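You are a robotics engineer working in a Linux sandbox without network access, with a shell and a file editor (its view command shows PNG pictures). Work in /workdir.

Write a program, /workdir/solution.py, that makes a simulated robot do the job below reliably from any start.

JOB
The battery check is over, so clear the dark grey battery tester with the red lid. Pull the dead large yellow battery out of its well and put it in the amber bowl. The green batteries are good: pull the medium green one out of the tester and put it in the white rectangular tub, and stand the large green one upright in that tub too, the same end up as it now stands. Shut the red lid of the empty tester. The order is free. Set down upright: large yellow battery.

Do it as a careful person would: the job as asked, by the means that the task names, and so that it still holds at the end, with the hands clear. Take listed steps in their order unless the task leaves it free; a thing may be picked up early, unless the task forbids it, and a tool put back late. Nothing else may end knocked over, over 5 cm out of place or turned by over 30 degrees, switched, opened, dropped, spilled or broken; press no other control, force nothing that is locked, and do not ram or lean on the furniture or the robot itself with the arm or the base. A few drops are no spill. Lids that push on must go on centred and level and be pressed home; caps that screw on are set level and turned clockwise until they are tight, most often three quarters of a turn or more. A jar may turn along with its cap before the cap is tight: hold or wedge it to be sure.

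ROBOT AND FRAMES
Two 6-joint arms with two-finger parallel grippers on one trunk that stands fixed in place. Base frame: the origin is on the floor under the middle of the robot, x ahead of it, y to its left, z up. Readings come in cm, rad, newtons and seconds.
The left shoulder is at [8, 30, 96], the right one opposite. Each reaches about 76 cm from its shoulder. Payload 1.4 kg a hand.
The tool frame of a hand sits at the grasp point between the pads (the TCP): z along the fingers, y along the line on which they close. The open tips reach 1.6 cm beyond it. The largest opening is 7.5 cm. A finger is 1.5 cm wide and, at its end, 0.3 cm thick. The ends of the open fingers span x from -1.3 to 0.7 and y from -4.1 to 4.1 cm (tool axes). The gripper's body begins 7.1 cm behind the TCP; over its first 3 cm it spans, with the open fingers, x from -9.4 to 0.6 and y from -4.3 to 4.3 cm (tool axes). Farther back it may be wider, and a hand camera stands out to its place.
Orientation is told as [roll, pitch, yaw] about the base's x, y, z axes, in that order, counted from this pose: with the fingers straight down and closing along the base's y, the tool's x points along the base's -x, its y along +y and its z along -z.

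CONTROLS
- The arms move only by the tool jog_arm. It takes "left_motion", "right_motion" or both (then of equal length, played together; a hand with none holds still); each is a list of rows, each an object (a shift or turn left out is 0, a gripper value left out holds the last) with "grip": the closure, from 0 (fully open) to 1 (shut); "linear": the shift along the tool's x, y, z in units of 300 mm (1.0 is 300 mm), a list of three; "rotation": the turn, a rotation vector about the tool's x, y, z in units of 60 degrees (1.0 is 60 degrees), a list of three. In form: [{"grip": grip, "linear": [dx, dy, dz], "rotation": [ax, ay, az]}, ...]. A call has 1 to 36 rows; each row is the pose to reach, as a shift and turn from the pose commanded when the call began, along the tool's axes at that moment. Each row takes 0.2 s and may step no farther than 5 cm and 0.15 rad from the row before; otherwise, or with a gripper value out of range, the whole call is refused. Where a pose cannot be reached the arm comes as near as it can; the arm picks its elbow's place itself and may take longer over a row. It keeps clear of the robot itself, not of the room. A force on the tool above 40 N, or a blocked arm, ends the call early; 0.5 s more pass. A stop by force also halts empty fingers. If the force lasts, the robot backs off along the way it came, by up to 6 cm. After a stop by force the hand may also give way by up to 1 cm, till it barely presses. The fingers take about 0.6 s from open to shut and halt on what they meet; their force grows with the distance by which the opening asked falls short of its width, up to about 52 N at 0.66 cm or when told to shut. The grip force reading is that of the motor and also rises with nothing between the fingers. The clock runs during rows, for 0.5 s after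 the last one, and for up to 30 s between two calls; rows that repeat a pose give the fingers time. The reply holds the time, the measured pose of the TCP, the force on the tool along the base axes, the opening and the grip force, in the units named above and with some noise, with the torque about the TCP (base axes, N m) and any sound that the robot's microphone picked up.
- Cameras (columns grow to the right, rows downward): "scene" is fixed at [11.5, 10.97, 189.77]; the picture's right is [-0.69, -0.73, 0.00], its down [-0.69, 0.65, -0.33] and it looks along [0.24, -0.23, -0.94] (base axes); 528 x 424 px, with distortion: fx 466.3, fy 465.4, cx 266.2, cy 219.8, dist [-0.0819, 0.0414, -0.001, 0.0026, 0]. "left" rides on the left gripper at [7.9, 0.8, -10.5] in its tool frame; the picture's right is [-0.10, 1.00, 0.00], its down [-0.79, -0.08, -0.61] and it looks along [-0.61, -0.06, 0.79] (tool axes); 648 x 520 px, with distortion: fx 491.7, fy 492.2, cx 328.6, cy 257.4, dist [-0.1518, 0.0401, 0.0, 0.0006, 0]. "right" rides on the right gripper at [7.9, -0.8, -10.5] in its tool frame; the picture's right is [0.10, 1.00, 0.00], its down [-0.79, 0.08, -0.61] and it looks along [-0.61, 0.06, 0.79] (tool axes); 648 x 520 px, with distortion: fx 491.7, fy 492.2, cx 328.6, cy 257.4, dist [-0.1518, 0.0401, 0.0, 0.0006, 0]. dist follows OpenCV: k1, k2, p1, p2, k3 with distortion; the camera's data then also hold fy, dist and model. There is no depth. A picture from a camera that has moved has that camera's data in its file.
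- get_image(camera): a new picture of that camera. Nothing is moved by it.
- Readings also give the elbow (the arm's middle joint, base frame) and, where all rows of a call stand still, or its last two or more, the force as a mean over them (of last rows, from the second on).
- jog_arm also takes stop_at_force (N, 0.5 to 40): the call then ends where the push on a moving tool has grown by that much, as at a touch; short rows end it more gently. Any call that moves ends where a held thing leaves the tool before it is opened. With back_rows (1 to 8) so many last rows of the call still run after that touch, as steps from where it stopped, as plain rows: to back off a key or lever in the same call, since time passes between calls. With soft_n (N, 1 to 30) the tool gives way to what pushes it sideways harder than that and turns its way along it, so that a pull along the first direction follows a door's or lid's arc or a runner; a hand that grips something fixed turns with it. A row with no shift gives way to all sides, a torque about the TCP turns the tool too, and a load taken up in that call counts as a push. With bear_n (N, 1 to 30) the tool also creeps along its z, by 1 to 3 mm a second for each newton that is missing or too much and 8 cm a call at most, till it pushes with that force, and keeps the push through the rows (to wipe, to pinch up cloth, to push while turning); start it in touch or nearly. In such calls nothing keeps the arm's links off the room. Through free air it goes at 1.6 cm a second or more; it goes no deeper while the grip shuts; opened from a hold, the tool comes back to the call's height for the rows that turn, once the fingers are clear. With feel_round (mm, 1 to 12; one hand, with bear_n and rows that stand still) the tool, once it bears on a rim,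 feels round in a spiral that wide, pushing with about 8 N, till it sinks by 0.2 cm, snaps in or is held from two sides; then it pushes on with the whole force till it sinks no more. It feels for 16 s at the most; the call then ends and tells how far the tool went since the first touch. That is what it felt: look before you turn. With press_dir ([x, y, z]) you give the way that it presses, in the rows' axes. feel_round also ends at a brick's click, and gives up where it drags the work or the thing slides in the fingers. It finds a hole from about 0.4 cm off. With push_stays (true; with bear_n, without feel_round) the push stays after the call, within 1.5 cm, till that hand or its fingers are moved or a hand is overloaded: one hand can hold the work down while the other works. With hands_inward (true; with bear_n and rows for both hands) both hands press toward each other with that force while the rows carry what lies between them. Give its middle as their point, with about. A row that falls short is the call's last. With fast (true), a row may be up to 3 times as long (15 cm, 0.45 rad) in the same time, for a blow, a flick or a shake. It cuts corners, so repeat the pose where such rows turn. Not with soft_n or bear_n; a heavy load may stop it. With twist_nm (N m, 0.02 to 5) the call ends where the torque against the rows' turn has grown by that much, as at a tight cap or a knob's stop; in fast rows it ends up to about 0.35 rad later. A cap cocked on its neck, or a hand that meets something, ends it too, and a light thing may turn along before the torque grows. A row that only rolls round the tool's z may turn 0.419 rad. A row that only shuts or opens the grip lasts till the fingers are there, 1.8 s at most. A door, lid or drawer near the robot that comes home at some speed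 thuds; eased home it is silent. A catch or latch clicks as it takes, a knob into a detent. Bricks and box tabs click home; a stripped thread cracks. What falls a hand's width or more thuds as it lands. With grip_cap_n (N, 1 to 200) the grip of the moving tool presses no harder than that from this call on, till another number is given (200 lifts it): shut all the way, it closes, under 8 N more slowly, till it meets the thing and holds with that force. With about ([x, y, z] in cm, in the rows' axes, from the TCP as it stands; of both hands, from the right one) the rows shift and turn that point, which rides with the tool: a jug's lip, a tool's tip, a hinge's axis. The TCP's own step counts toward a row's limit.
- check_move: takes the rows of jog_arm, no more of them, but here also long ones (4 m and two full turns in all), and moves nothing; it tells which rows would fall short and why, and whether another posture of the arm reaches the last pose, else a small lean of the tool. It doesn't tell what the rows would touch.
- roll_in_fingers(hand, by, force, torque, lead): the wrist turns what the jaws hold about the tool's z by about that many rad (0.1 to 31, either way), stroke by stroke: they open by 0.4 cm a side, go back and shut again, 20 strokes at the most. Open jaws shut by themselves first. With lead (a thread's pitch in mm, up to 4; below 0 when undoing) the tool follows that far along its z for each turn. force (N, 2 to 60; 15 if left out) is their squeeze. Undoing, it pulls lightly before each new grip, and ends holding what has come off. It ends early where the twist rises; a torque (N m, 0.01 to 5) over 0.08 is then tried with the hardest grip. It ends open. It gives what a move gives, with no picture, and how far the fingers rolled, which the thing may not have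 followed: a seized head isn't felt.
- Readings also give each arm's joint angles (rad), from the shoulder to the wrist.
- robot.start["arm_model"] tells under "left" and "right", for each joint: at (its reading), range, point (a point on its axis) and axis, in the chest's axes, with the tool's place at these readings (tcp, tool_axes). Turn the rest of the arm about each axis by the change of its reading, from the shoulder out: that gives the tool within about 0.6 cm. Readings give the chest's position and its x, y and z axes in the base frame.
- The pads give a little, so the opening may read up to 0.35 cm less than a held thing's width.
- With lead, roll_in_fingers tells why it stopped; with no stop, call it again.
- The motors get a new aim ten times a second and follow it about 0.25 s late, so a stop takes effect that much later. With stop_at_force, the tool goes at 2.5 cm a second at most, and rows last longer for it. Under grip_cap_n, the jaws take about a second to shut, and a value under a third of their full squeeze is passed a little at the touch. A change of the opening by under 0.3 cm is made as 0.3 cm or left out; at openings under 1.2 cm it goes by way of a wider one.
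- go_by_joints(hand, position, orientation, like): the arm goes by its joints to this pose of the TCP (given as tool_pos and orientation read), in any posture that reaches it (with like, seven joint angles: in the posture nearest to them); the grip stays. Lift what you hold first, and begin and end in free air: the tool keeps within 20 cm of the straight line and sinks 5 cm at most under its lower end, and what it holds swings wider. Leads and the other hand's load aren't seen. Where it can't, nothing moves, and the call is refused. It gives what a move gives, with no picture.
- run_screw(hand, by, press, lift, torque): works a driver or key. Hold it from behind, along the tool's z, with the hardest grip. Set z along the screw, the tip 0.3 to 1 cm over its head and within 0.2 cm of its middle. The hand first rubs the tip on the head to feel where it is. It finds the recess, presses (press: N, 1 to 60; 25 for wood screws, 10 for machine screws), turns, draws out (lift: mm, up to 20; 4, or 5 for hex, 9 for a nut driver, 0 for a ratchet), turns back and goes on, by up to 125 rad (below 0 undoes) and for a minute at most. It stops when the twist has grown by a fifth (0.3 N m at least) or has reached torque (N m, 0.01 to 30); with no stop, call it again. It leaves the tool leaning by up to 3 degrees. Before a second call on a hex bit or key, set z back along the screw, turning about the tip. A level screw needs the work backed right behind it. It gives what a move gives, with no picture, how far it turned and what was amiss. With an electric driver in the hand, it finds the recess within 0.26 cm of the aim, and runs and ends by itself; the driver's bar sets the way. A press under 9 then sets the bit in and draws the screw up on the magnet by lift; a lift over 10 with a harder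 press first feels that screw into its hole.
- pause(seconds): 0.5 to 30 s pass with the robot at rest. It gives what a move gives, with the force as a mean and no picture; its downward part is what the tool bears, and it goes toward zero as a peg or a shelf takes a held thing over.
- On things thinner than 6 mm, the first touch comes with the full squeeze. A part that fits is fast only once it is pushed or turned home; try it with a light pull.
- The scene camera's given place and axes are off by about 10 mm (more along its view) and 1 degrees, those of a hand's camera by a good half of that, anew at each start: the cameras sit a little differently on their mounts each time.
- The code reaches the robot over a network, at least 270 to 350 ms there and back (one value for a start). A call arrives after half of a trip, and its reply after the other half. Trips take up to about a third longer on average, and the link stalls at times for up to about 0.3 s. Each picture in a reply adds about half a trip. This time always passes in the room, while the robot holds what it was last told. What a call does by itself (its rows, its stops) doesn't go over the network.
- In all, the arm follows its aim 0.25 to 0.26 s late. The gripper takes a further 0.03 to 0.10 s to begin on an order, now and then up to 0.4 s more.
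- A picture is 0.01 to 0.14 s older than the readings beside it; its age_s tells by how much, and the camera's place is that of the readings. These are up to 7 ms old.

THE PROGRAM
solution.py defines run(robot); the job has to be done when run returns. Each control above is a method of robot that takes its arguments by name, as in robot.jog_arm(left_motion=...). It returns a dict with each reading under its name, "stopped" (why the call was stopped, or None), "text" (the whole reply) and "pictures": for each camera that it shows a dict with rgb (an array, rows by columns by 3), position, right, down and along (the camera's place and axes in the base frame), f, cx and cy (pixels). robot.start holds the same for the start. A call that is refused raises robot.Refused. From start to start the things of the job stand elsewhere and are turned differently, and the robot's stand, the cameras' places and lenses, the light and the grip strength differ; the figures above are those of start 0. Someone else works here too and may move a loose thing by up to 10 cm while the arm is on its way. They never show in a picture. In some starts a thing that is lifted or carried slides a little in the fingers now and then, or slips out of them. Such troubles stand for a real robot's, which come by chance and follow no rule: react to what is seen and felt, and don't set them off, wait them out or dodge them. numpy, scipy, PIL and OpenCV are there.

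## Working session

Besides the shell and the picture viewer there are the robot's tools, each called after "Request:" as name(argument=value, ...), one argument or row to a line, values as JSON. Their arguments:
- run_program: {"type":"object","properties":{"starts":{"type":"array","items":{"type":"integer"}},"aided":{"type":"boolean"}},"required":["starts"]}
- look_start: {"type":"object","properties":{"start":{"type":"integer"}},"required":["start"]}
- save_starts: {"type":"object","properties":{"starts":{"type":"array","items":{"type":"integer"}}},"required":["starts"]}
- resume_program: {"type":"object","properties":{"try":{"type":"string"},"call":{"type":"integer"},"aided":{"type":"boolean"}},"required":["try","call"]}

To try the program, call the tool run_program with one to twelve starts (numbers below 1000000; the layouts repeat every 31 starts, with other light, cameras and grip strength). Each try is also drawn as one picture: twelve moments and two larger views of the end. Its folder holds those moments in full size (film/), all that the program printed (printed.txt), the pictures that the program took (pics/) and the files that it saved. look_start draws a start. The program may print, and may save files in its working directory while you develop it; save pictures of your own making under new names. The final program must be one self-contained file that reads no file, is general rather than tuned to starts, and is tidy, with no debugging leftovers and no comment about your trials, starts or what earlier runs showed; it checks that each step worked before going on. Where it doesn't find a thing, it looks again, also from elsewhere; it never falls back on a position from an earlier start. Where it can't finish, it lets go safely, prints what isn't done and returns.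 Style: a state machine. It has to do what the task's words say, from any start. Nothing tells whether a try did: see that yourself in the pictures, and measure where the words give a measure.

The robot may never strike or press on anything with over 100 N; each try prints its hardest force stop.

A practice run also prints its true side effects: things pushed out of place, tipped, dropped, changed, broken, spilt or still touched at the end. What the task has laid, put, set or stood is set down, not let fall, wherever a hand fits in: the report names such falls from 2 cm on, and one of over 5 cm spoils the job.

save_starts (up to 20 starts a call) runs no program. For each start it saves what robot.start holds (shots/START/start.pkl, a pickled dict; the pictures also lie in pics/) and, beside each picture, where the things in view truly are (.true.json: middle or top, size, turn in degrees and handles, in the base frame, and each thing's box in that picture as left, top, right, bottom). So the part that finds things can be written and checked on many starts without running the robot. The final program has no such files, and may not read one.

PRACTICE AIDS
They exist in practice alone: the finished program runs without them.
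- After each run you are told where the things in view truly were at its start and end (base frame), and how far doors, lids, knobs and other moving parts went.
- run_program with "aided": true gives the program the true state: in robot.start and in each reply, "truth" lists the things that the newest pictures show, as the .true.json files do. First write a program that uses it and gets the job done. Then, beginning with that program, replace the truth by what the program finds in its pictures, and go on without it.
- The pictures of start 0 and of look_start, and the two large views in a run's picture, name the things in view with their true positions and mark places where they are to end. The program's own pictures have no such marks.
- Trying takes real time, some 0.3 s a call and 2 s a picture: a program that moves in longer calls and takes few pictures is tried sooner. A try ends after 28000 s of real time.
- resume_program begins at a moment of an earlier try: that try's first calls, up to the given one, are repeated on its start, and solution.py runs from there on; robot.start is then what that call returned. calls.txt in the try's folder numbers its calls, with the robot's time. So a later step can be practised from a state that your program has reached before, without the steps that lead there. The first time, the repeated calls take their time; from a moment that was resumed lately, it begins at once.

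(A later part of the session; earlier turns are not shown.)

Request:
run_program(
  starts=[1116,1117,1118,1119,1120,1121,1122,1123,1124,1125,1126,1127],
)

```text
start 1116: the program ran to its end; ended at 358 s after 196 calls; force stops 0; side effects: none; picture: runs/092_start1116/film.png
truly, at the start (base frame, cm): large battery middle [52.0, -6.6, 95.6], turned -90.0 degrees; amber bowl middle [51.6, 9.9, 93.6], turned -72.0 degrees; medium battery middle [52.0, -10.8, 96.2], turned -90.0 degrees; battery tub middle [44.2, -32.2, 93.4], turned -9.0 degrees; large battery middle [39.8, -19.0, 94.4], turned 147.0 degrees; battery tester lid middle [55.4, -10.0, 101.3], turned to 100.0 degrees (shut 0.0, open 100.0); led candle middle [59.1, 27.4, 99.4], turned 10.0 degrees; bunch of bananas middle [62.6, 46.3, 108.7], turned -90.0 degrees; led candle middle [60.6, -37.7, 99.3], turned 60.0 degrees; banana stand middle [65.1, 45.7, 106.5], turned -90.0 degrees; bunch of bananas middle [62.8, -62.6, 107.7], turned -90.0 degrees
truly, at the end (base frame, cm): large battery middle [51.6, 8.6, 95.0], turned -60.0 degrees; amber bowl middle [51.6, 9.9, 93.6], turned -72.0 degrees; medium battery middle [41.0, -30.7, 94.3], turned -105.0 degrees; battery tub middle [44.2, -32.2, 93.4], turned -9.0 degrees; large battery middle [48.1, -31.7, 94.8], turned 122.0 degrees; battery tester lid middle [52.4, -10.2, 99.2], turned to -0.0 degrees (shut 0.0, open 100.0); led candle middle [60.6, -37.7, 99.3], turned 60.0 degrees; led candle middle [59.1, 27.4, 99.4], turned 10.0 degrees; bunch of bananas middle [62.6, 46.3, 108.7], turned -90.0 degrees; banana stand middle [65.1, 45.7, 106.5], turned -90.0 degrees; bunch of bananas middle [62.8, -62.6,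 107.7], turned -90.0 degrees; headlamp head middle [46.0, -78.9, 95.0], turned to 0.0 degrees (shut 0.0, open 60.0); banana stand middle [65.2, -60.8, 106.5], turned -90.0 degrees; headlamp middle [50.4, -79.4, 95.8], turned -96.0 degrees
truly, parts that move: battery tester lid turns from 0 (shut) to 100 (open) degrees: 100 at the start, -0 to 100 on the way, -0 at the end; boombox tuning knob turns from 0 (shut) to 300 (open) degrees: 0 at the start, 0 to 0 on the way, 0 at the end; two-way radio talk key slides from 0 (shut) to 2 (open) mm: -0 at the start, -0 to -0 on the way, -0 at the end; two-way radio weather key slides from 0 (shut) to 2 (open) mm: -0 at the start, -0 to -0 on the way, -0 at the end; two-way radio one key slides from 0 (shut) to 1 (open) mm: -0 at the start, -0 to -0 on the way, -0 at the end; two-way radio four key slides from 0 (shut) to 1 (open) mm: -0 at the start, -0 to -0 on the way, -0 at the end; two-way radio seven key slides from 0 (shut) to 1 (open) mm: -0 at the start, -0 to -0 on the way, -0 at the end; tap lever turns from 0 (shut) to 35 (open) degrees: 0 at the start, 0 to 0 on the way, 0 at the end
reach: the large green battery has moved
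lift: the large green battery is not in the fingers
recover: the right arm stopped: stopped in row 1 (right hand): the held thing left the tool; the commanded pose is now the measured one
The job is done.

start 1117: the program ran to its end; ended at 296 s after 164 calls; force stops 0; side effects: none; picture: runs/092_start1117/film.png
truly, at the start (base frame, cm): large battery middle [67.0, 18.4, 95.6], turned -90.0 degrees; amber bowl middle [66.9, 36.1, 93.6], turned -91.0 degrees; medium battery middle [67.0, 14.2, 96.2], turned -90.0 degrees; battery tub middle [58.6, -10.3, 93.4], turned 84.0 degrees; large battery middle [49.9, 5.0, 94.4], turned -103.0 degrees; battery tester lid middle [70.4, 15.0, 101.3], turned to 100.0 degrees (shut 0.0, open 100.0); battery tester middle [66.2, 15.0, 95.0], turned -90.0 degrees; led candle middle [75.6, -12.7, 99.3], turned 60.0 degrees; led candle middle [74.1, 52.4, 99.4], turned 10.0 degrees; bunch of bananas middle [77.8, -37.6, 107.7], turned -90.0 degrees; banana stand middle [80.2, -35.8, 106.5], turned -90.0 degrees
truly, at the end (base frame, cm): large battery middle [66.8, 36.4, 95.0], turned -69.0 degrees; amber bowl middle [66.9, 36.1, 93.6], turned -91.0 degrees; medium battery middle [55.6, -14.8, 94.3], turned -117.0 degrees; battery tub middle [58.6, -10.3, 93.4], turned 84.0 degrees; large battery middle [59.7, -4.9, 94.8], turned -78.0 degrees; battery tester lid middle [67.4, 15.2, 99.2], turned to -0.0 degrees (shut 0.0, open 100.0); headlamp switch middle [61.7, -54.0, 98.2], slid to -0.0 (shut 0.0, open 0.2); headlamp head middle [61.0, -53.9, 95.0], turned to 0.0 degrees (shut 0.0, open 60.0); tail cap middle [60.5, -70.7, 107.2], turned -160.0 degrees; short flashlight switch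 middle [59.9, -68.9, 95.8], slid to -0.0 (shut 0.0, open 0.2); headlamp middle [65.4, -54.4, 95.8], turned -96.0 degrees
truly, parts that move: battery tester lid turns from 0 (shut) to 100 (open) degrees: 100 at the start, -0 to 100 on the way, -0 at the end; two-way radio weather key slides from 0 (shut) to 2 (open) mm: -0 at the start, -0 to -0 on the way, -0 at the end; two-way radio one key slides from 0 (shut) to 1 (open) mm: -0 at the start, -0 to -0 on the way, -0 at the end; two-way radio four key slides from 0 (shut) to 1 (open) mm: -0 at the start, -0 to -0 on the way, -0 at the end; two-way radio seven key slides from 0 (shut) to 1 (open) mm: -0 at the start, -0 to -0 on the way, -0 at the end; two-way radio two key slides from 0 (shut) to 1 (open) mm: -0 at the start, -0 to -0 on the way, -0 at the end; two-way radio five key slides from 0 (shut) to 1 (open) mm: -0 at the start, -0 to -0 on the way, -0 at the end; two-way radio power knob turns from 0 (shut) to 240 (open) degrees: 0 at the start, 0 to 0 on the way, 0 at the end
The job is done.

start 1118: the program ran to its end; ended at 298 s after 166 calls; force stops 0; side effects: none; picture: runs/092_start1118/film.png
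truly, at the start (base frame, cm): large battery middle [67.0, 18.4, 95.6], turned -90.0 degrees; amber bowl middle [57.0, 40.9, 93.6], turned -159.0 degrees; medium battery middle [67.0, 14.2, 96.2], turned -90.0 degrees; battery tub middle [58.0, -15.6, 93.4], turned -20.0 degrees; large battery middle [54.0, 14.0, 94.4], turned 87.0 degrees; battery tester lid middle [70.4, 15.0, 101.3], turned to 100.0 degrees (shut 0.0, open 100.0); battery tester middle [66.2, 15.0, 95.0], turned -90.0 degrees; headlamp head middle [61.0, -53.9, 95.0], turned to 0.0 degrees (shut 0.0, open 60.0); headlamp middle [65.4, -54.4, 95.8], turned -96.0 degrees; led candle middle [75.6, -12.7, 99.3], turned 60.0 degrees; headlamp band middle [69.0, -60.7, 93.1], its own corners [[63.3, -58.0, 91.5], [64.1, -50.4, 91.5], [64.1, -50.4, 94.7], [63.3, -58.0, 94.7]], 18% lying open; led candle middle [74.1, 52.4, 99.4], turned 10.0 degrees; bunch of bananas middle [77.8, -37.6, 107.7], turned -90.0 degrees; led candle middle [74.4, -53.5, 100.6], turned 110.0 degrees; banana stand middle [80.2, -35.8, 106.5], turned -90.0 degrees
truly, at the end (base frame, cm): large battery middle [58.0, 40.5, 95.0], turned -66.0 degrees; amber bowl middle [57.0, 40.9, 93.6], turned -159.0 degrees; medium battery middle [53.4, -13.7, 94.3], turned -116.0 degrees; battery tub middle [58.0, -15.6, 93.4], turned -20.0 degrees; large battery middle [62.1, -15.9, 94.8], turned 80.0 degrees; battery tester lid middle [67.4, 15.3, 99.2], turned to -0.0 degrees (shut 0.0, open 100.0); headlamp switch middle [61.7, -54.0, 98.2], slid to -0.0 (shut 0.0, open 0.2); headlamp head middle [61.0, -53.9, 95.0], turned to 0.0 degrees (shut 0.0, open 60.0)
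truly, parts that move: battery tester lid turns from 0 (shut) to 100 (open) degrees: 100 at the start, -0 to 100 on the way, -0 at the end; headlamp head turns from 0 (shut) to 60 (open) degrees: 0 at the start, 0 to 0 on the way, 0 at the end; two-way radio talk key slides from 0 (shut) to 2 (open) mm: -0 at the start, -0 to -0 on the way, -0 at the end; two-way radio power knob turns from 0 (shut) to 240 (open) degrees: 0 at the start, 0 to 0 on the way, 0 at the end; tap lever turns from 0 (shut) to 35 (open) degrees: 0 at the start, 0 to 0 on the way, 0 at the end; headlamp switch slides from 0 (shut) to 2 (open) mm: -0 at the start, -0 to -0 on the way, -0 at the end; two-way radio seven key slides from 0 (shut) to 1 (open) mm: -0 at the start, -0 to -0 on the way, -0 at the end; two-way radio four key slides from 0 (shut) to 1 (open) mm: -0 at the start, -0 to -0 on the way, -0 at the end
The job is done.

start 1119: the program ran to its end; ended at 346 s after 186 calls; force stops 0; side effects: none; picture: runs/092_start1119/film.png
truly, at the start (base frame, cm): large battery middle [67.0, 18.4, 95.6], turned -90.0 degrees; amber bowl middle [60.0, 37.0, 93.6], turned 85.0 degrees; medium battery middle [67.0, 14.2, 96.2], turned -90.0 degrees; battery tub middle [60.8, -12.8, 93.4], turned -81.0 degrees; large battery middle [54.0, 11.7, 94.4], turned -51.0 degrees; battery tester lid middle [70.4, 15.0, 101.3], turned to 100.0 degrees (shut 0.0, open 100.0); battery tester middle [66.2, 15.0, 95.0], turned -90.0 degrees; led candle middle [75.6, -12.7, 99.3], turned 60.0 degrees; led candle middle [74.1, 52.4, 99.4], turned 10.0 degrees; bunch of bananas middle [77.8, -37.6, 107.7], turned -90.0 degrees; banana stand middle [80.2, -35.8, 106.5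], turned -90.0 degrees
truly, at the end (base frame, cm): large battery middle [60.8, 36.9, 95.0], turned -70.0 degrees; amber bowl middle [60.0, 37.0, 93.6], turned 85.0 degrees; medium battery middle [62.4, -15.8, 94.3], turned -115.0 degrees; battery tub middle [60.8, -12.8, 93.4], turned -81.0 degrees; large battery middle [61.1, -8.0, 94.8], turned -76.0 degrees; battery tester lid middle [67.2, 15.3, 99.2], turned to -0.0 degrees (shut 0.0, open 100.0); headlamp switch middle [61.7, -54.0, 98.2], slid to -0.0 (shut 0.0, open 0.2); headlamp head middle [61.0, -53.9, 95.0], turned to 0.0 degrees (shut 0.0, open 60.0); tail cap middle [60.5, -70.7, 107.2], turned -160.0 degrees
truly, parts that move: battery tester lid turns from 0 (shut) to 100 (open) degrees: 100 at the start, -0 to 100 on the way, -0 at the end; two-way radio talk key slides from 0 (shut) to 2 (open) mm: -0 at the start, -0 to -0 on the way, -0 at the end; tap lever turns from 0 (shut) to 35 (open) degrees: 0 at the start, 0 to 0 on the way, 0 at the end; headlamp head turns from 0 (shut) to 60 (open) degrees: 0 at the start, 0 to 0 on the way, 0 at the end; headlamp switch slides from 0 (shut) to 2 (open) mm: -0 at the start, -0 to -0 on the way, -0 at the end; short flashlight switch slides from 0 (shut) to 2 (open) mm: -0 at the start, -0 to -0 on the way, -0 at the end; two-way radio power knob turns from 0 (shut) to 240 (open) degrees: 0 at the start, 0 to 0 on the way, 0 at the end; two-way radio weather key slides from 0 (shut) to 2 (open) mm: -0 at the start, -0 to -0 on the way, -0 at the end
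The job is done.

start 1120: the program ran to its end; ended at 400 s after 209 calls; force stops 0; side effects: none; picture: runs/092_start1120/film.png
truly, at the start (base frame, cm): large battery middle [67.0, 18.4, 95.6], turned -90.0 degrees; amber bowl middle [65.9, 33.1, 93.6], turned -92.0 degrees; medium battery middle [67.0, 14.2, 96.2], turned -90.0 degrees; battery tub middle [60.2, -13.8, 93.4], turned 73.0 degrees; large battery middle [55.6, 10.9, 94.4], turned 31.0 degrees; battery tester lid middle [70.4, 15.0, 101.3], turned to 100.0 degrees (shut 0.0, open 100.0); battery tester middle [66.2, 15.0, 95.0], turned -90.0 degrees; led candle middle [75.6, -12.7, 99.3], turned 60.0 degrees; led candle middle [74.1, 52.4, 99.4], turned 10.0 degrees; bunch of bananas middle [77.8, -37.6, 107.7], turned -90.0 degrees; banana stand middle [80.2, -35.8, 106.5], turned -90.0 degrees
truly, at the end (base frame, cm): large battery middle [67.1, 33.2, 95.0], turned -77.0 degrees; amber bowl middle [65.9, 33.1, 93.6], turned -92.0 degrees; medium battery middle [60.5, -15.1, 94.3], turned -126.0 degrees; battery tub middle [60.2, -13.8, 93.4], turned 73.0 degrees; large battery middle [62.6, -9.0, 94.8], turned 25.0 degrees; battery tester lid middle [67.2, 15.4, 99.2], turned to -0.0 degrees (shut 0.0, open 100.0); headlamp switch middle [61.7, -54.0, 98.2], slid to -0.0 (shut 0.0, open 0.2); headlamp head middle [61.0, -53.9, 95.0], turned to 0.0 degrees (shut 0.0, open 60.0); tail cap middle [60.5, -70.7, 107.2], turned -160.0 degrees; headlamp middle [65.4, -54.4, 95.8], turned -96.0 degrees
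truly, parts that move: battery tester lid turns from 0 (shut) to 100 (open) degrees: 100 at the start, -0 to 100 on the way, -0 at the end; two-way radio weather key slides from 0 (shut) to 2 (open) mm: -0 at the start, -0 to -0 on the way, -0 at the end; two-way radio talk key slides from 0 (shut) to 2 (open) mm: -0 at the start, -0 to -0 on the way, -0 at the end; two-way radio power knob turns from 0 (shut) to 240 (open) degrees: 0 at the start, 0 to 0 on the way, 0 at the end; two-way radio one key slides from 0 (shut) to 1 (open) mm: -0 at the start, -0 to -0 on the way, -0 at the end; two-way radio four key slides from 0 (shut) to 1 (open) mm: -0 at the start, -0 to -0 on the way, -0 at the end; two-way radio seven key slides from 0 (shut) to 1 (open) mm: -0 at the start, -0 to -0 on the way, -0 at the end; tap lever turns from 0 (shut) to 35 (open) degrees: 0 at the start, 0 to 0 on the way, 0 at the end
reach: the large green battery has moved
The job is done.

start 1121: the program ran to its end; ended at 298 s after 161 calls; force stops 0; side effects: none; picture: runs/092_start1121/film.png
truly, at the start (base frame, cm): large battery middle [67.0, 8.4, 95.6], turned -90.0 degrees; amber bowl middle [54.7, 30.0, 93.6], turned 12.0 degrees; medium battery middle [67.0, 4.2, 96.2], turned -90.0 degrees; battery tub middle [57.2, -17.0, 93.4], turned 136.0 degrees; large battery middle [50.0, 3.9, 94.4], turned -118.0 degrees; battery tester lid middle [70.4, 5.0, 101.3], turned to 100.0 degrees (shut 0.0, open 100.0); led candle middle [75.6, -22.7, 99.3], turned 60.0 degrees; battery tester middle [66.2, 5.0, 95.0], turned -90.0 degrees
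truly, at the end (base frame, cm): large battery middle [56.7, 28.6, 95.0], turned -80.0 degrees; amber bowl middle [54.7, 30.0, 93.6], turned 12.0 degrees; medium battery middle [53.2, -13.4, 94.3], turned -108.0 degrees; battery tub middle [57.2, -17.0, 93.4], turned 136.0 degrees; large battery middle [60.5, -18.8, 94.8], turned -145.0 degrees; battery tester lid middle [67.4, 5.3, 99.2], turned to -0.0 degrees (shut 0.0, open 100.0); headlamp switch middle [61.7, -64.0, 98.2], slid to -0.0 (shut 0.0, open 0.2); headlamp head middle [61.0, -63.9, 95.0], turned to 0.0 degrees (shut 0.0, open 60.0); petroleum jelly tub middle [50.4, 80.3, 96.1], turned -88.0 degrees
truly, parts that move: battery tester lid turns from 0 (shut) to 100 (open) degrees: 100 at the start, -0 to 100 on the way, -0 at the end; headlamp switch slides from 0 (shut) to 2 (open) mm: -0 at the start, -0 to -0 on the way, -0 at the end; headlamp head turns from 0 (shut) to 60 (open) degrees: 0 at the start, 0 to 0 on the way, 0 at the end; two-way radio power knob turns from 0 (shut) to 240 (open) degrees: 0 at the start, 0 to 0 on the way, 0 at the end; two-way radio weather key slides from 0 (shut) to 2 (open) mm: -0 at the start, -0 to -0 on the way, -0 at the end; two-way radio one key slides from 0 (shut) to 1 (open) mm: -0 at the start, -0 to -0 on the way, -0 at the end; two-way radio four key slides from 0 (shut) to 1 (open) mm: -0 at the start, -0 to -0 on the way, -0 at the end; two-way radio seven key slides from 0 (shut) to 1 (open) mm: -0 at the start, -0 to -0 on the way, -0 at the end
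The job is done.

start 1122: the program ran to its end; ended at 301 s after 167 calls; force stops 0; side effects: none; picture: runs/092_start1122/film.png
truly, at the start (base frame, cm): large battery middle [67.0, 18.4, 95.6], turned -90.0 degrees; amber bowl middle [55.7, 35.9, 93.6], turned 161.0 degrees; medium battery middle [67.0, 14.2, 96.2], turned -90.0 degrees; battery tub middle [55.5, -17.0, 93.4], turned -39.0 degrees; large battery middle [48.6, 14.5, 94.4], turned 44.0 degrees; battery tester lid middle [70.4, 15.0, 101.3], turned to 100.0 degrees (shut 0.0, open 100.0); headlamp head middle [61.0, -53.9, 95.0], turned to 0.0 degrees (shut 0.0, open 60.0); headlamp switch middle [61.7, -54.0, 98.2], slid to -0.0 (shut 0.0, open 0.2); headlamp middle [65.4, -54.4, 95.8], turned -96.0 degrees; battery tester middle [66.2, 15.0, 95.0], turned -90.0 degrees; led candle middle [75.6, -12.7, 99.3], turned 60.0 degrees; headlamp band middle [69.0, -60.7, 93.1], its own corners [[63.3, -58.0, 91.5], [64.1, -50.4, 91.5], [64.1, -50.4, 94.7], [63.3, -58.0, 94.7]], 18% lying open; bunch of bananas middle [77.8, -37.6, 107.7], turned -90.0 degrees; banana stand middle [80.2, -35.8, 106.5], turned -90.0 degrees
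truly, at the end (base frame, cm): large battery middle [57.0, 35.4, 95.0], turned -71.0 degrees; amber bowl middle [55.7, 35.9, 93.6], turned 161.0 degrees; medium battery middle [52.3, -13.7, 94.3], turned -116.0 degrees; battery tub middle [55.5, -17.0, 93.4], turned -39.0 degrees; large battery middle [58.7, -18.1, 94.8], turned 11.0 degrees; battery tester lid middle [67.2, 15.1, 99.2], turned to 0.0 degrees (shut 0.0, open 100.0); headlamp switch middle [61.7, -54.0, 98.2], slid to -0.0 (shut 0.0, open 0.2); headlamp head middle [61.0, -53.9, 95.0], turned to 0.0 degrees (shut 0.0, open 60.0); headlamp middle [65.4, -54.4, 95.8], turned -96.0 degrees
truly, parts that move: battery tester lid turns from 0 (shut) to 100 (open) degrees: 100 at the start, 0 to 100 on the way, 0 at the end; headlamp head turns from 0 (shut) to 60 (open) degrees: 0 at the start, 0 to 0 on the way, 0 at the end; headlamp switch slides from 0 (shut) to 2 (open) mm: -0 at the start, -0 to -0 on the way, -0 at the end; two-way radio weather key slides from 0 (shut) to 2 (open) mm: -0 at the start, -0 to -0 on the way, -0 at the end; two-way radio one key slides from 0 (shut) to 1 (open) mm: -0 at the start, -0 to -0 on the way, -0 at the end; two-way radio four key slides from 0 (shut) to 1 (open) mm: -0 at the start, -0 to -0 on the way, -0 at the end; two-way radio seven key slides from 0 (shut) to 1 (open) mm: -0 at the start, -0 to -0 on the way, -0 at the end; two-way radio five key slides from 0 (shut) to 1 (open) mm: -0 at the start, -0 to -0 on the way, -0 at the end
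The job is done.

start 1123: the program ran to its end; ended at 257 s after 151 calls; force stops 0; side effects: none; picture: runs/092_start1123/film.png
truly, at the start (base frame, cm): large battery middle [57.0, -1.6, 95.6], turned -90.0 degrees; amber bowl middle [46.0, 17.2, 93.6], turned 164.0 degrees; medium battery middle [57.0, -5.8, 96.2], turned -90.0 degrees; battery tub middle [48.2, -32.5, 93.4], turned 180.0 degrees; large battery middle [37.7, -15.0, 94.4], turned -17.0 degrees; battery tester lid middle [60.4, -5.0, 101.3], turned to 100.0 degrees (shut 0.0, open 100.0); led candle middle [64.1, 32.4, 99.4], turned 10.0 degrees; headlamp head middle [51.0, -73.9, 95.0], turned to 0.0 degrees (shut 0.0, open 60.0); led candle middle [65.6, -32.7, 99.3], turned 60.0 degrees; headlamp middle [55.4, -74.4, 95.8], turned -96.0 degrees; battery tester middle [56.2, -5.0, 95.0], turned -90.0 degrees
truly, at the end (base frame, cm): large battery middle [45.4, 16.7, 95.0], turned -46.0 degrees; amber bowl middle [46.0, 17.2, 93.6], turned 164.0 degrees; medium battery middle [45.3, -31.9, 94.3], turned -100.0 degrees; battery tub middle [48.2, -32.5, 93.4], turned 179.0 degrees; large battery middle [52.9, -31.9, 94.8], turned -47.0 degrees; battery tester lid middle [57.5, -5.3, 99.2], turned to -0.0 degrees (shut 0.0, open 100.0); headlamp switch middle [51.7, -74.0, 98.2], slid to -0.0 (shut 0.0, open 0.2); headlamp head middle [51.0, -73.9, 95.0], turned to 0.0 degrees (shut 0.0, open 60.0); led candle middle [64.1, 32.4, 99.4], turned 10.0 degrees; led candle middle [65.6, -32.7, 99.3], turned 60.0 degrees
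truly, parts that move: battery tester lid turns from 0 (shut) to 100 (open) degrees: 100 at the start, -0 to 100 on the way, -0 at the end; headlamp head turns from 0 (shut) to 60 (open) degrees: 0 at the start, 0 to 0 on the way, 0 at the end; two-way radio talk key slides from 0 (shut) to 2 (open) mm: -0 at the start, -0 to -0 on the way, -0 at the end; two-way radio weather key slides from 0 (shut) to 2 (open) mm: -0 at the start, -0 to -0 on the way, -0 at the end; two-way radio one key slides from 0 (shut) to 1 (open) mm: -0 at the start, -0 to -0 on the way, -0 at the end; two-way radio four key slides from 0 (shut) to 1 (open) mm: -0 at the start, -0 to -0 on the way, -0 at the end; two-way radio seven key slides from 0 (shut) to 1 (open) mm: -0 at the start, -0 to -0 on the way, -0 at the end; two-way radio two key slides from 0 (shut) to 1 (open) mm: -0 at the start, -0 to -0 on the way, -0 at the end
The job is done.

start 1124: the program ran to its end; ended at 282 s after 160 calls; force stops 0; side effects: none; picture: runs/092_start1124/film.png
truly, at the start (base frame, cm): large battery middle [67.0, 18.4, 95.6], turned -90.0 degrees; amber bowl middle [67.7, 34.8, 93.6], turned 109.0 degrees; medium battery middle [67.0, 14.2, 96.2], turned -90.0 degrees; battery tub middle [59.5, -5.4, 93.4], turned 92.0 degrees; large battery middle [48.2, 14.8, 94.4], turned 111.0 degrees; battery tester lid middle [70.4, 15.0, 101.3], turned to 100.0 degrees (shut 0.0, open 100.0); battery tester middle [66.2, 15.0, 95.0], turned -90.0 degrees; led candle middle [75.6, -12.7, 99.3], turned 60.0 degrees; led candle middle [74.1, 52.4, 99.4], turned 10.0 degrees; bunch of bananas middle [77.8, -37.6, 107.7], turned -90.0 degrees; banana stand middle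 [80.2, -35.8, 106.5], turned -90.0 degrees
truly, at the end (base frame, cm): large battery middle [67.4, 35.5, 95.0], turned -73.0 degrees; amber bowl middle [67.7, 34.8, 93.6], turned 109.0 degrees; medium battery middle [59.1, -1.6, 94.3], turned -105.0 degrees; battery tub middle [59.5, -5.4, 93.4], turned 92.0 degrees; large battery middle [60.0, -9.0, 94.8], turned 86.0 degrees; battery tester lid middle [67.4, 15.2, 99.2], turned to -0.0 degrees (shut 0.0, open 100.0); headlamp switch middle [61.7, -54.0, 98.2], slid to -0.0 (shut 0.0, open 0.2); headlamp head middle [61.0, -53.9, 95.0], turned to 0.0 degrees (shut 0.0, open 60.0); tail cap middle [60.5, -70.7, 107.2], turned -160.0 degrees; short flashlight switch middle [59.9, -68.9, 95.8], slid to -0.0 (shut 0.0, open 0.2); headlamp middle [65.4, -54.4, 95.8], turned -96.0 degrees; short flashlight middle [60.5, -70.7, 98.8], turned -160.0 degrees
truly, parts that move: battery tester lid turns from 0 (shut) to 100 (open) degrees: 100 at the start, -0 to 100 on the way, -0 at the end; two-way radio talk key slides from 0 (shut) to 2 (open) mm: -0 at the start, -0 to -0 on the way, -0 at the end; tap lever turns from 0 (shut) to 35 (open) degrees: 0 at the start, 0 to 0 on the way, 0 at the end; soap pump head slides from 0 (shut) to 14 (open) mm: -0 at the start, -0 to -0 on the way, -0 at the end; two-way radio weather key slides from 0 (shut) to 2 (open) mm: -0 at the start, -0 to -0 on the way, -0 at the end; two-way radio one key slides from 0 (shut) to 1 (open) mm: -0 at the start, -0 to -0 on the way, -0 at the end; two-way radio four key slides from 0 (shut) to 1 (open) mm: -0 at the start, -0 to -0 on the way, -0 at the end; two-way radio seven key slides from 0 (shut) to 1 (open) mm: -0 at the start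, -0 to -0 on the way, -0 at the end
The job is done.

start 1125: the program ran to its end; ended at 355 s after 195 calls; force stops 0; side effects: none; picture: runs/092_start1125/film.png
truly, at the start (base frame, cm): large battery middle [57.0, 8.4, 95.6], turned -90.0 degrees; amber bowl middle [44.1, 32.8, 93.6], turned 179.0 degrees; medium battery middle [57.0, 4.2, 96.2], turned -90.0 degrees; battery tub middle [47.3, -16.2, 93.4], turned 117.0 degrees; large battery middle [41.4, 9.5, 94.4], turned -101.0 degrees; battery tester lid middle [60.4, 5.0, 101.3], turned to 100.0 degrees (shut 0.0, open 100.0); led candle middle [65.6, -22.7, 99.3], turned 60.0 degrees; led candle middle [64.1, 42.4, 99.4], turned 10.0 degrees; battery tester middle [56.2, 5.0, 95.0], turned -90.0 degrees
truly, at the end (base frame, cm): large battery middle [45.3, 31.6, 95.0], turned -73.0 degrees; amber bowl middle [44.1, 32.8, 93.6], turned 179.0 degrees; medium battery middle [46.3, -14.2, 94.3], turned -130.0 degrees; battery tub middle [48.0, -17.8, 93.4], turned 116.0 degrees; large battery middle [48.7, -20.7, 94.8], turned 86.0 degrees; battery tester lid middle [57.5, 5.2, 99.2], turned to -0.0 degrees (shut 0.0, open 100.0); headlamp switch middle [51.7, -64.0, 98.2], slid to -0.0 (shut 0.0, open 0.2); headlamp head middle [51.0, -63.9, 95.0], turned to 0.0 degrees (shut 0.0, open 60.0); led candle middle [64.1, 42.4, 99.4], turned 10.0 degrees; headlamp middle [55.4, -64.4, 95.8], turned -96.0 degrees; bunch of bananas middle [67.8, -47.6, 107.7], turned -90.0 degrees
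truly, parts that move: battery tester lid turns from 0 (shut) to 100 (open) degrees: 100 at the start, -0 to 100 on the way, -0 at the end; headlamp head turns from 0 (shut) to 60 (open) degrees: 0 at the start, 0 to 0 on the way, 0 at the end; two-way radio weather key slides from 0 (shut) to 2 (open) mm: -0 at the start, -0 to -0 on the way, -0 at the end; two-way radio one key slides from 0 (shut) to 1 (open) mm: -0 at the start, -0 to -0 on the way, -0 at the end; two-way radio four key slides from 0 (shut) to 1 (open) mm: -0 at the start, -0 to -0 on the way, -0 at the end; two-way radio seven key slides from 0 (shut) to 1 (open) mm: -0 at the start, -0 to -0 on the way, -0 at the end; two-way radio two key slides from 0 (shut) to 1 (open) mm: -0 at the start, -0 to -0 on the way, -0 at the end; two-way radio five key slides from 0 (shut) to 1 (open) mm: -0 at the start, -0 to -0 on the way, -0 at the end
carry: the left arm stopped: stopped in row 10 (left hand): the held thing left the tool; the commanded pose is now the measured one
The job is done.

start 1126: the program ran to its end; ended at 350 s after 184 calls; force stops 0; side effects: none; picture: runs/092_start1126/film.png
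truly, at the start (base frame, cm): large battery middle [67.0, 18.4, 95.6], turned -90.0 degrees; amber bowl middle [55.7, 39.6, 93.6], turned -109.0 degrees; medium battery middle [67.0, 14.2, 96.2], turned -90.0 degrees; battery tub middle [57.5, -5.2, 93.4], turned -85.0 degrees; large battery middle [54.4, 18.2, 94.4], turned 56.0 degrees; battery tester lid middle [70.4, 15.0, 101.3], turned to 100.0 degrees (shut 0.0, open 100.0); headlamp head middle [61.0, -53.9, 95.0], turned to 0.0 degrees (shut 0.0, open 60.0); headlamp middle [65.4, -54.4, 95.8], turned -96.0 degrees; battery tester middle [66.2, 15.0, 95.0], turned -90.0 degrees; led candle middle [75.6, -12.7, 99.3], turned 60.0 degrees; headlamp band middle [69.0, -60.7, 93.1], its own corners [[63.3, -58.0, 91.5], [64.1, -50.4, 91.5], [64.1, -50.4, 94.7], [63.3, -58.0, 94.7]], 18% lying open; bunch of bananas middle [77.8, -37.6, 107.7], turned -90.0 degrees; led candle middle [74.4, -53.5, 100.6], turned 110.0 degrees; banana stand middle [80.2, -35.8, 106.5], turned -90.0 degrees
truly, at the end (base frame, cm): large battery middle [56.3, 39.8, 95.0], turned -67.0 degrees; amber bowl middle [55.7, 39.6, 93.6], turned -109.0 degrees; medium battery middle [58.4, -9.1, 94.3], turned -110.0 degrees; battery tub middle [57.5, -5.2, 93.4], turned -85.0 degrees; large battery middle [57.5, -1.2, 94.8], turned 49.0 degrees; battery tester lid middle [67.4, 15.3, 99.2], turned to -0.0 degrees (shut 0.0, open 100.0); headlamp switch middle [61.7, -54.0, 98.2], slid to -0.0 (shut 0.0, open 0.2); headlamp head middle [61.0, -53.9, 95.0], turned to 0.0 degrees (shut 0.0, open 60.0); tail cap middle [60.5, -70.7, 107.2], turned -160.0 degrees; short flashlight switch middle [59.9, -68.9, 95.8], slid to -0.0 (shut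 0.0, open 0.2); headlamp middle [65.4, -54.4, 95.8], turned -96.0 degrees
truly, parts that move: battery tester lid turns from 0 (shut) to 100 (open) degrees: 100 at the start, -0 to 100 on the way, -0 at the end; headlamp head turns from 0 (shut) to 60 (open) degrees: 0 at the start, 0 to 0 on the way, 0 at the end; tap lever turns from 0 (shut) to 35 (open) degrees: 0 at the start, 0 to 0 on the way, 0 at the end; two-way radio weather key slides from 0 (shut) to 2 (open) mm: -0 at the start, -0 to -0 on the way, -0 at the end; two-way radio one key slides from 0 (shut) to 1 (open) mm: -0 at the start, -0 to -0 on the way, -0 at the end; two-way radio four key slides from 0 (shut) to 1 (open) mm: -0 at the start, -0 to -0 on the way, -0 at the end; two-way radio seven key slides from 0 (shut) to 1 (open) mm: -0 at the start, -0 to -0 on the way, -0 at the end; two-way radio two key slides from 0 (shut) to 1 (open) mm: -0 at the start, -0 to -0 on the way, -0 at the end
aim: the large green battery is not where it was
lift: the left arm stopped: stopped in row 1 (left hand): the held thing left the tool; the commanded pose is now the measured one
The job is done.

start 1127: the program ran to its end; ended at 280 s after 157 calls; force stops 0; side effects: none; picture: runs/092_start1127/film.png
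truly, at the start (base frame, cm): large battery middle [52.0, 3.4, 95.6], turned -90.0 degrees; amber bowl middle [45.1, 21.0, 93.6], turned -177.0 degrees; medium battery middle [52.0, -0.8, 96.2], turned -90.0 degrees; battery tub middle [42.7, -32.5, 93.4], turned 20.0 degrees; large battery middle [50.6, -12.3, 94.4], turned -55.0 degrees; battery tester lid middle [55.4, 0.0, 101.3], turned to 100.0 degrees (shut 0.0, open 100.0); led candle middle [59.1, 37.4, 99.4], turned 10.0 degrees; headlamp head middle [46.0, -68.9, 95.0], turned to 0.0 degrees (shut 0.0, open 60.0); battery tester middle [51.2, 0.0, 95.0], turned -90.0 degrees; headlamp middle [50.4, -69.4, 95.8], turned -96.0 degrees; bunch of bananas middle [62.8, -52.6, 107.7], turned -90.0 degrees; led candle middle [60.6, -27.7, 99.3], turned 60.0 degrees; banana stand middle [65.2, -50.8, 106.5], turned -90.0 degrees; headlamp band middle [54.0, -75.7, 93.1], its own corners [[48.3, -73.0, 91.5], [49.1, -65.4, 91.5], [49.1, -65.4, 94.7], [48.3, -73.0, 94.7]], 18% lying open; banana stand middle [65.1, 55.7, 106.5], turned -90.0 degrees
truly, at the end (base frame, cm): large battery middle [44.8, 22.1, 95.0], turned -51.0 degrees; amber bowl middle [45.1, 21.0, 93.6], turned -177.0 degrees; medium battery middle [42.2, -31.6, 94.3], turned -108.0 degrees; battery tub middle [42.7, -32.5, 93.4], turned 20.0 degrees; large battery middle [47.8, -29.4, 94.8], turned -73.0 degrees; battery tester lid middle [52.5, -0.1, 99.2], turned to -0.0 degrees (shut 0.0, open 100.0); led candle middle [59.1, 37.4, 99.4], turned 10.0 degrees; headlamp switch middle [46.7, -69.0, 98.2], slid to -0.0 (shut 0.0, open 0.2); headlamp head middle [46.0, -68.9, 95.0], turned to 0.0 degrees (shut 0.0, open 60.0); led candle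 middle [60.6, -27.7, 99.3], turned 60.0 degrees; bunch of bananas middle [62.8, -52.6, 107.7], turned -90.0 degrees; headlamp middle [50.4, -69.4, 95.8], turned -96.0 degrees; banana stand middle [65.2, -50.8, 106.5], turned -90.0 degrees; led candle middle [59.4, -68.5, 100.6], turned 110.0 degrees; banana stand middle [65.1, 55.7, 106.5], turned -90.0 degrees
truly, parts that move: battery tester lid turns from 0 (shut) to 100 (open) degrees: 100 at the start, -0 to 100 on the way, -0 at the end; headlamp head turns from 0 (shut) to 60 (open) degrees: 0 at the start, 0 to 0 on the way, 0 at the end; headlamp switch slides from 0 (shut) to 2 (open) mm: -0 at the start, -0 to -0 on the way, -0 at the end; two-way radio weather key slides from 0 (shut) to 2 (open) mm: -0 at the start, -0 to -0 on the way, -0 at the end; two-way radio talk key slides from 0 (shut) to 2 (open) mm: -0 at the start, -0 to -0 on the way, -0 at the end; two-way radio power knob turns from 0 (shut) to 240 (open) degrees: 0 at the start, 0 to 0 on the way, 0 at the end; two-way radio seven key slides from 0 (shut) to 1 (open) mm: -0 at the start, -0 to -0 on the way, -0 at the end; two-way radio two key slides from 0 (shut) to 1 (open) mm: -0 at the start, -0 to -0 on the way, -0 at the end
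aim: the large green battery is not where it was
The job is done.
```

View /workdir/runs/092_start1116/film.png

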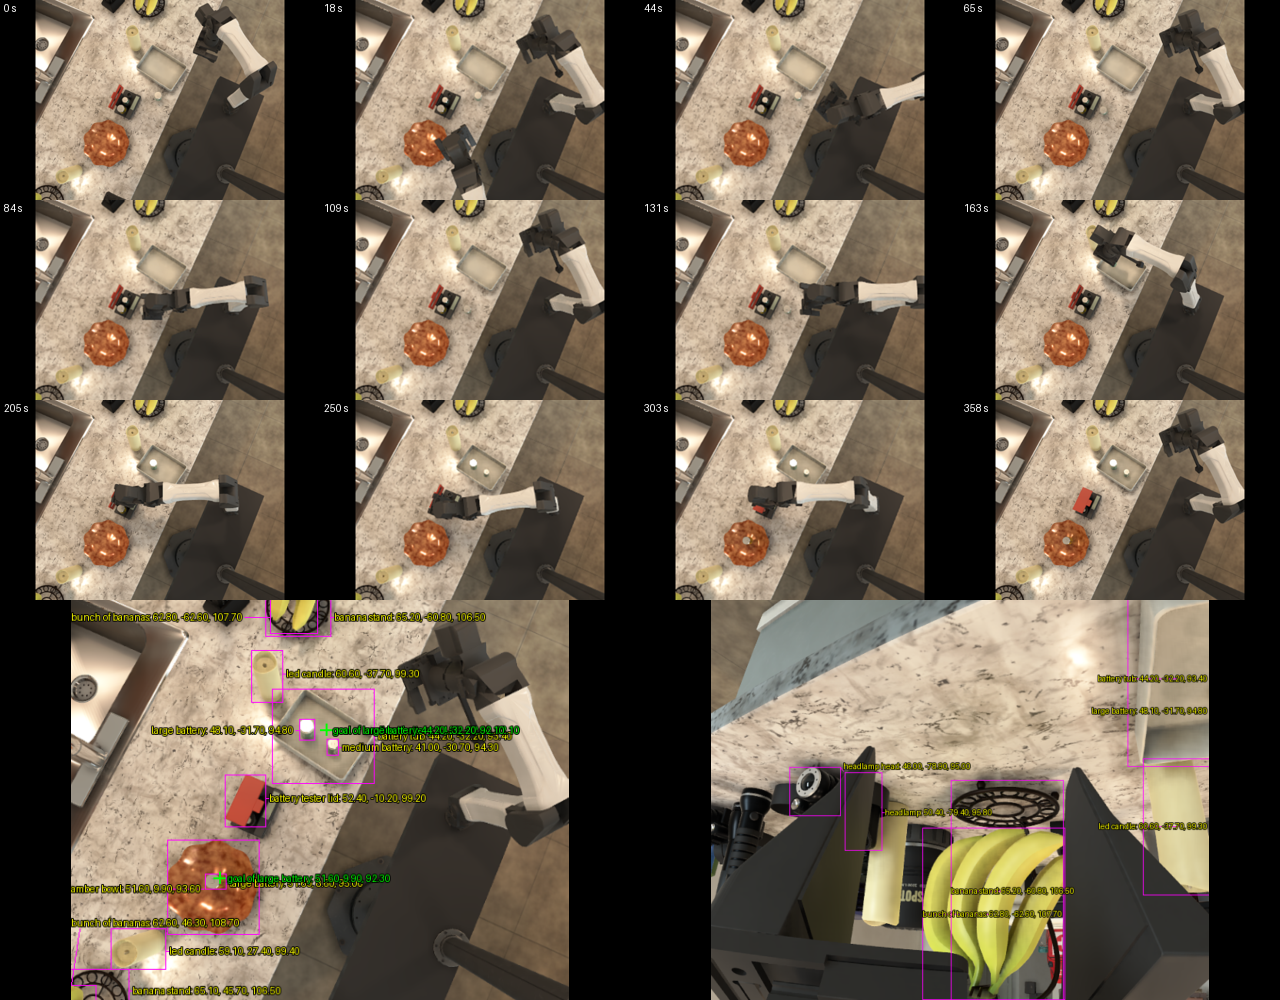

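View /workdir/runs/092_start1125/film.png

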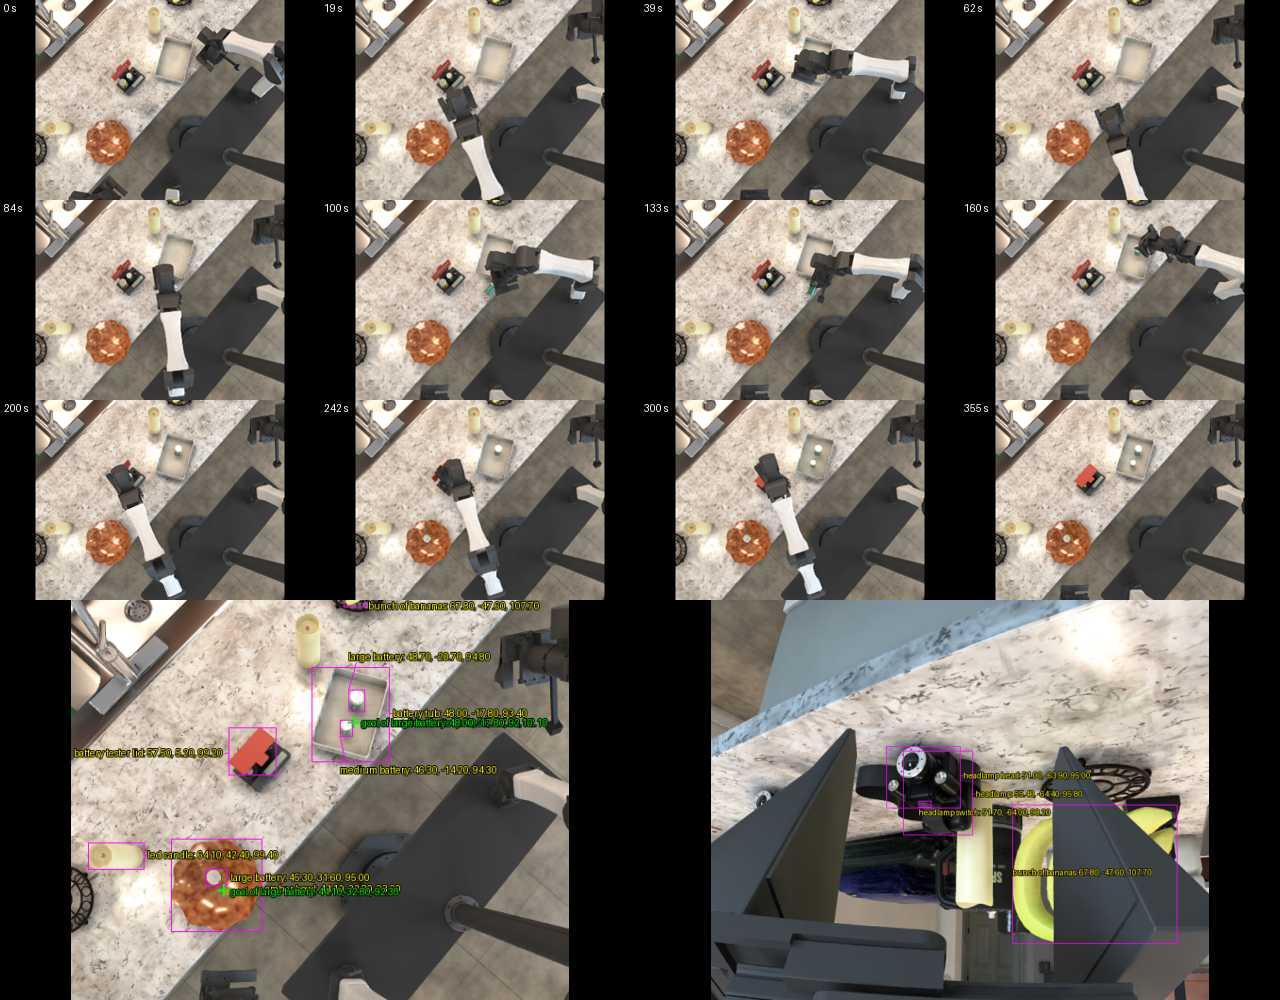

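View /workdir/runs/092_start1126/film.png

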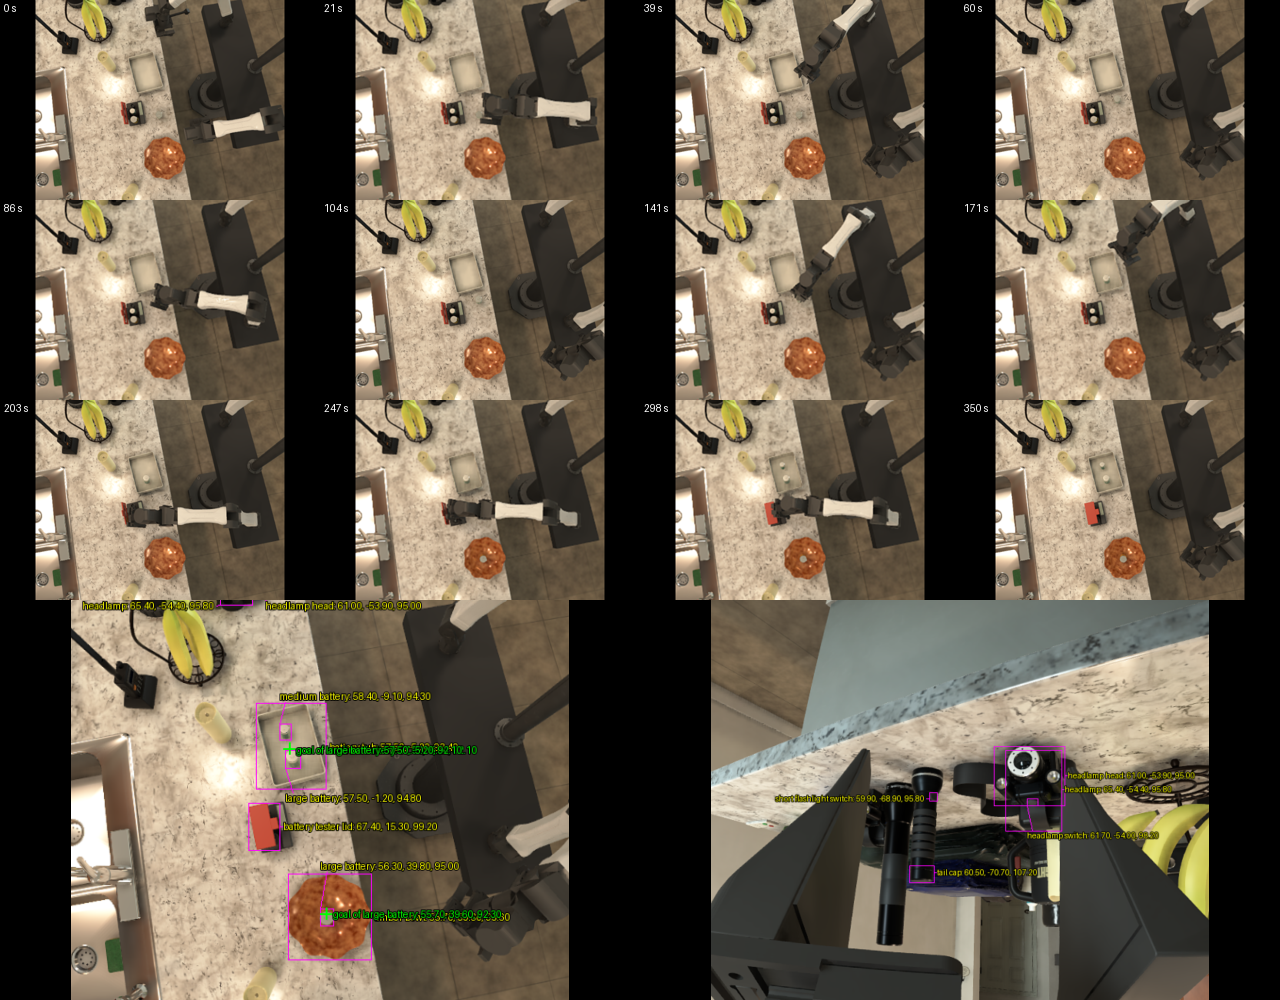

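```bash
cd /workdir && ls runs/092_start1116 runs/092_start1116/pics && for s in 1116 1125 1126; do echo == $s; cut -c1-170 runs/092_start$s/calls.txt | grep -n -i "left the tool\|stopp" ; done; head -5 runs/092_start1116/calls.txt | cut -c1-200
```

```text
runs/092_start1116:
calls.txt
film
film.png
pics
printed.txt
solution.py

runs/092_start1116/pics:
000_left.json
000_left.png
000_right.json
000_right.png
000_scene.json
000_scene.png
007_scene.json
007_scene.png
010_left.json
010_left.png
012_left.json
012_left.png
013_scene.json
013_scene.png
017_right.json
017_right.png
020_right.json
020_right.png
021_scene.json
021_scene.png
025_right.json
025_right.png
033_right.json
033_right.png
040_scene.json
040_scene.png
041_scene.json
041_scene.png
043_right.json
043_right.png
048_right.json
048_right.png
056_right.json
056_right.png
059_right.json
059_right.png
071_scene.json
071_scene.png
072_scene.json
072_scene.png
075_right.json
075_right.png
078_right.json
078_right.png
082_right.json
082_right.png
087_right.json
087_right.png
093_right.json
093_right.png
096_right.json
096_right.png
100_right.json
100_right.png
101_scene.json
101_scene.png
103_right.json
103_right.png
104_scene.json
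104_scene.png
116_right.json
116_right.png
120_right.json
120_right.png
123_right.json
123_right.png
134_right.json
134_right.png
135_scene.json
135_scene.png
138_right.json
138_right.png
139_scene.json
139_scene.png
152_right.json
152_right.png
156_right.json
156_right.png
160_right.json
160_right.png
167_right.json
167_right.png
168_scene.json
168_scene.png
170_right.json
170_right.png
171_scene.json
171_scene.png
183_right.json
183_right.png
185_right.json
185_right.png
197_right.json
197_right.png
216_right.json
216_right.png
218_scene.json
218_scene.png
220_right.json
220_right.png
223_left.json
223_left.png
227_right.json
227_right.png
== 1116
== 1125
== 1126
1 2.0 s jog_arm
2 5.2 s jog_arm
3 7.3 s jog_arm
4 10.4 s jog_arm
5 10.8 s get_image
```

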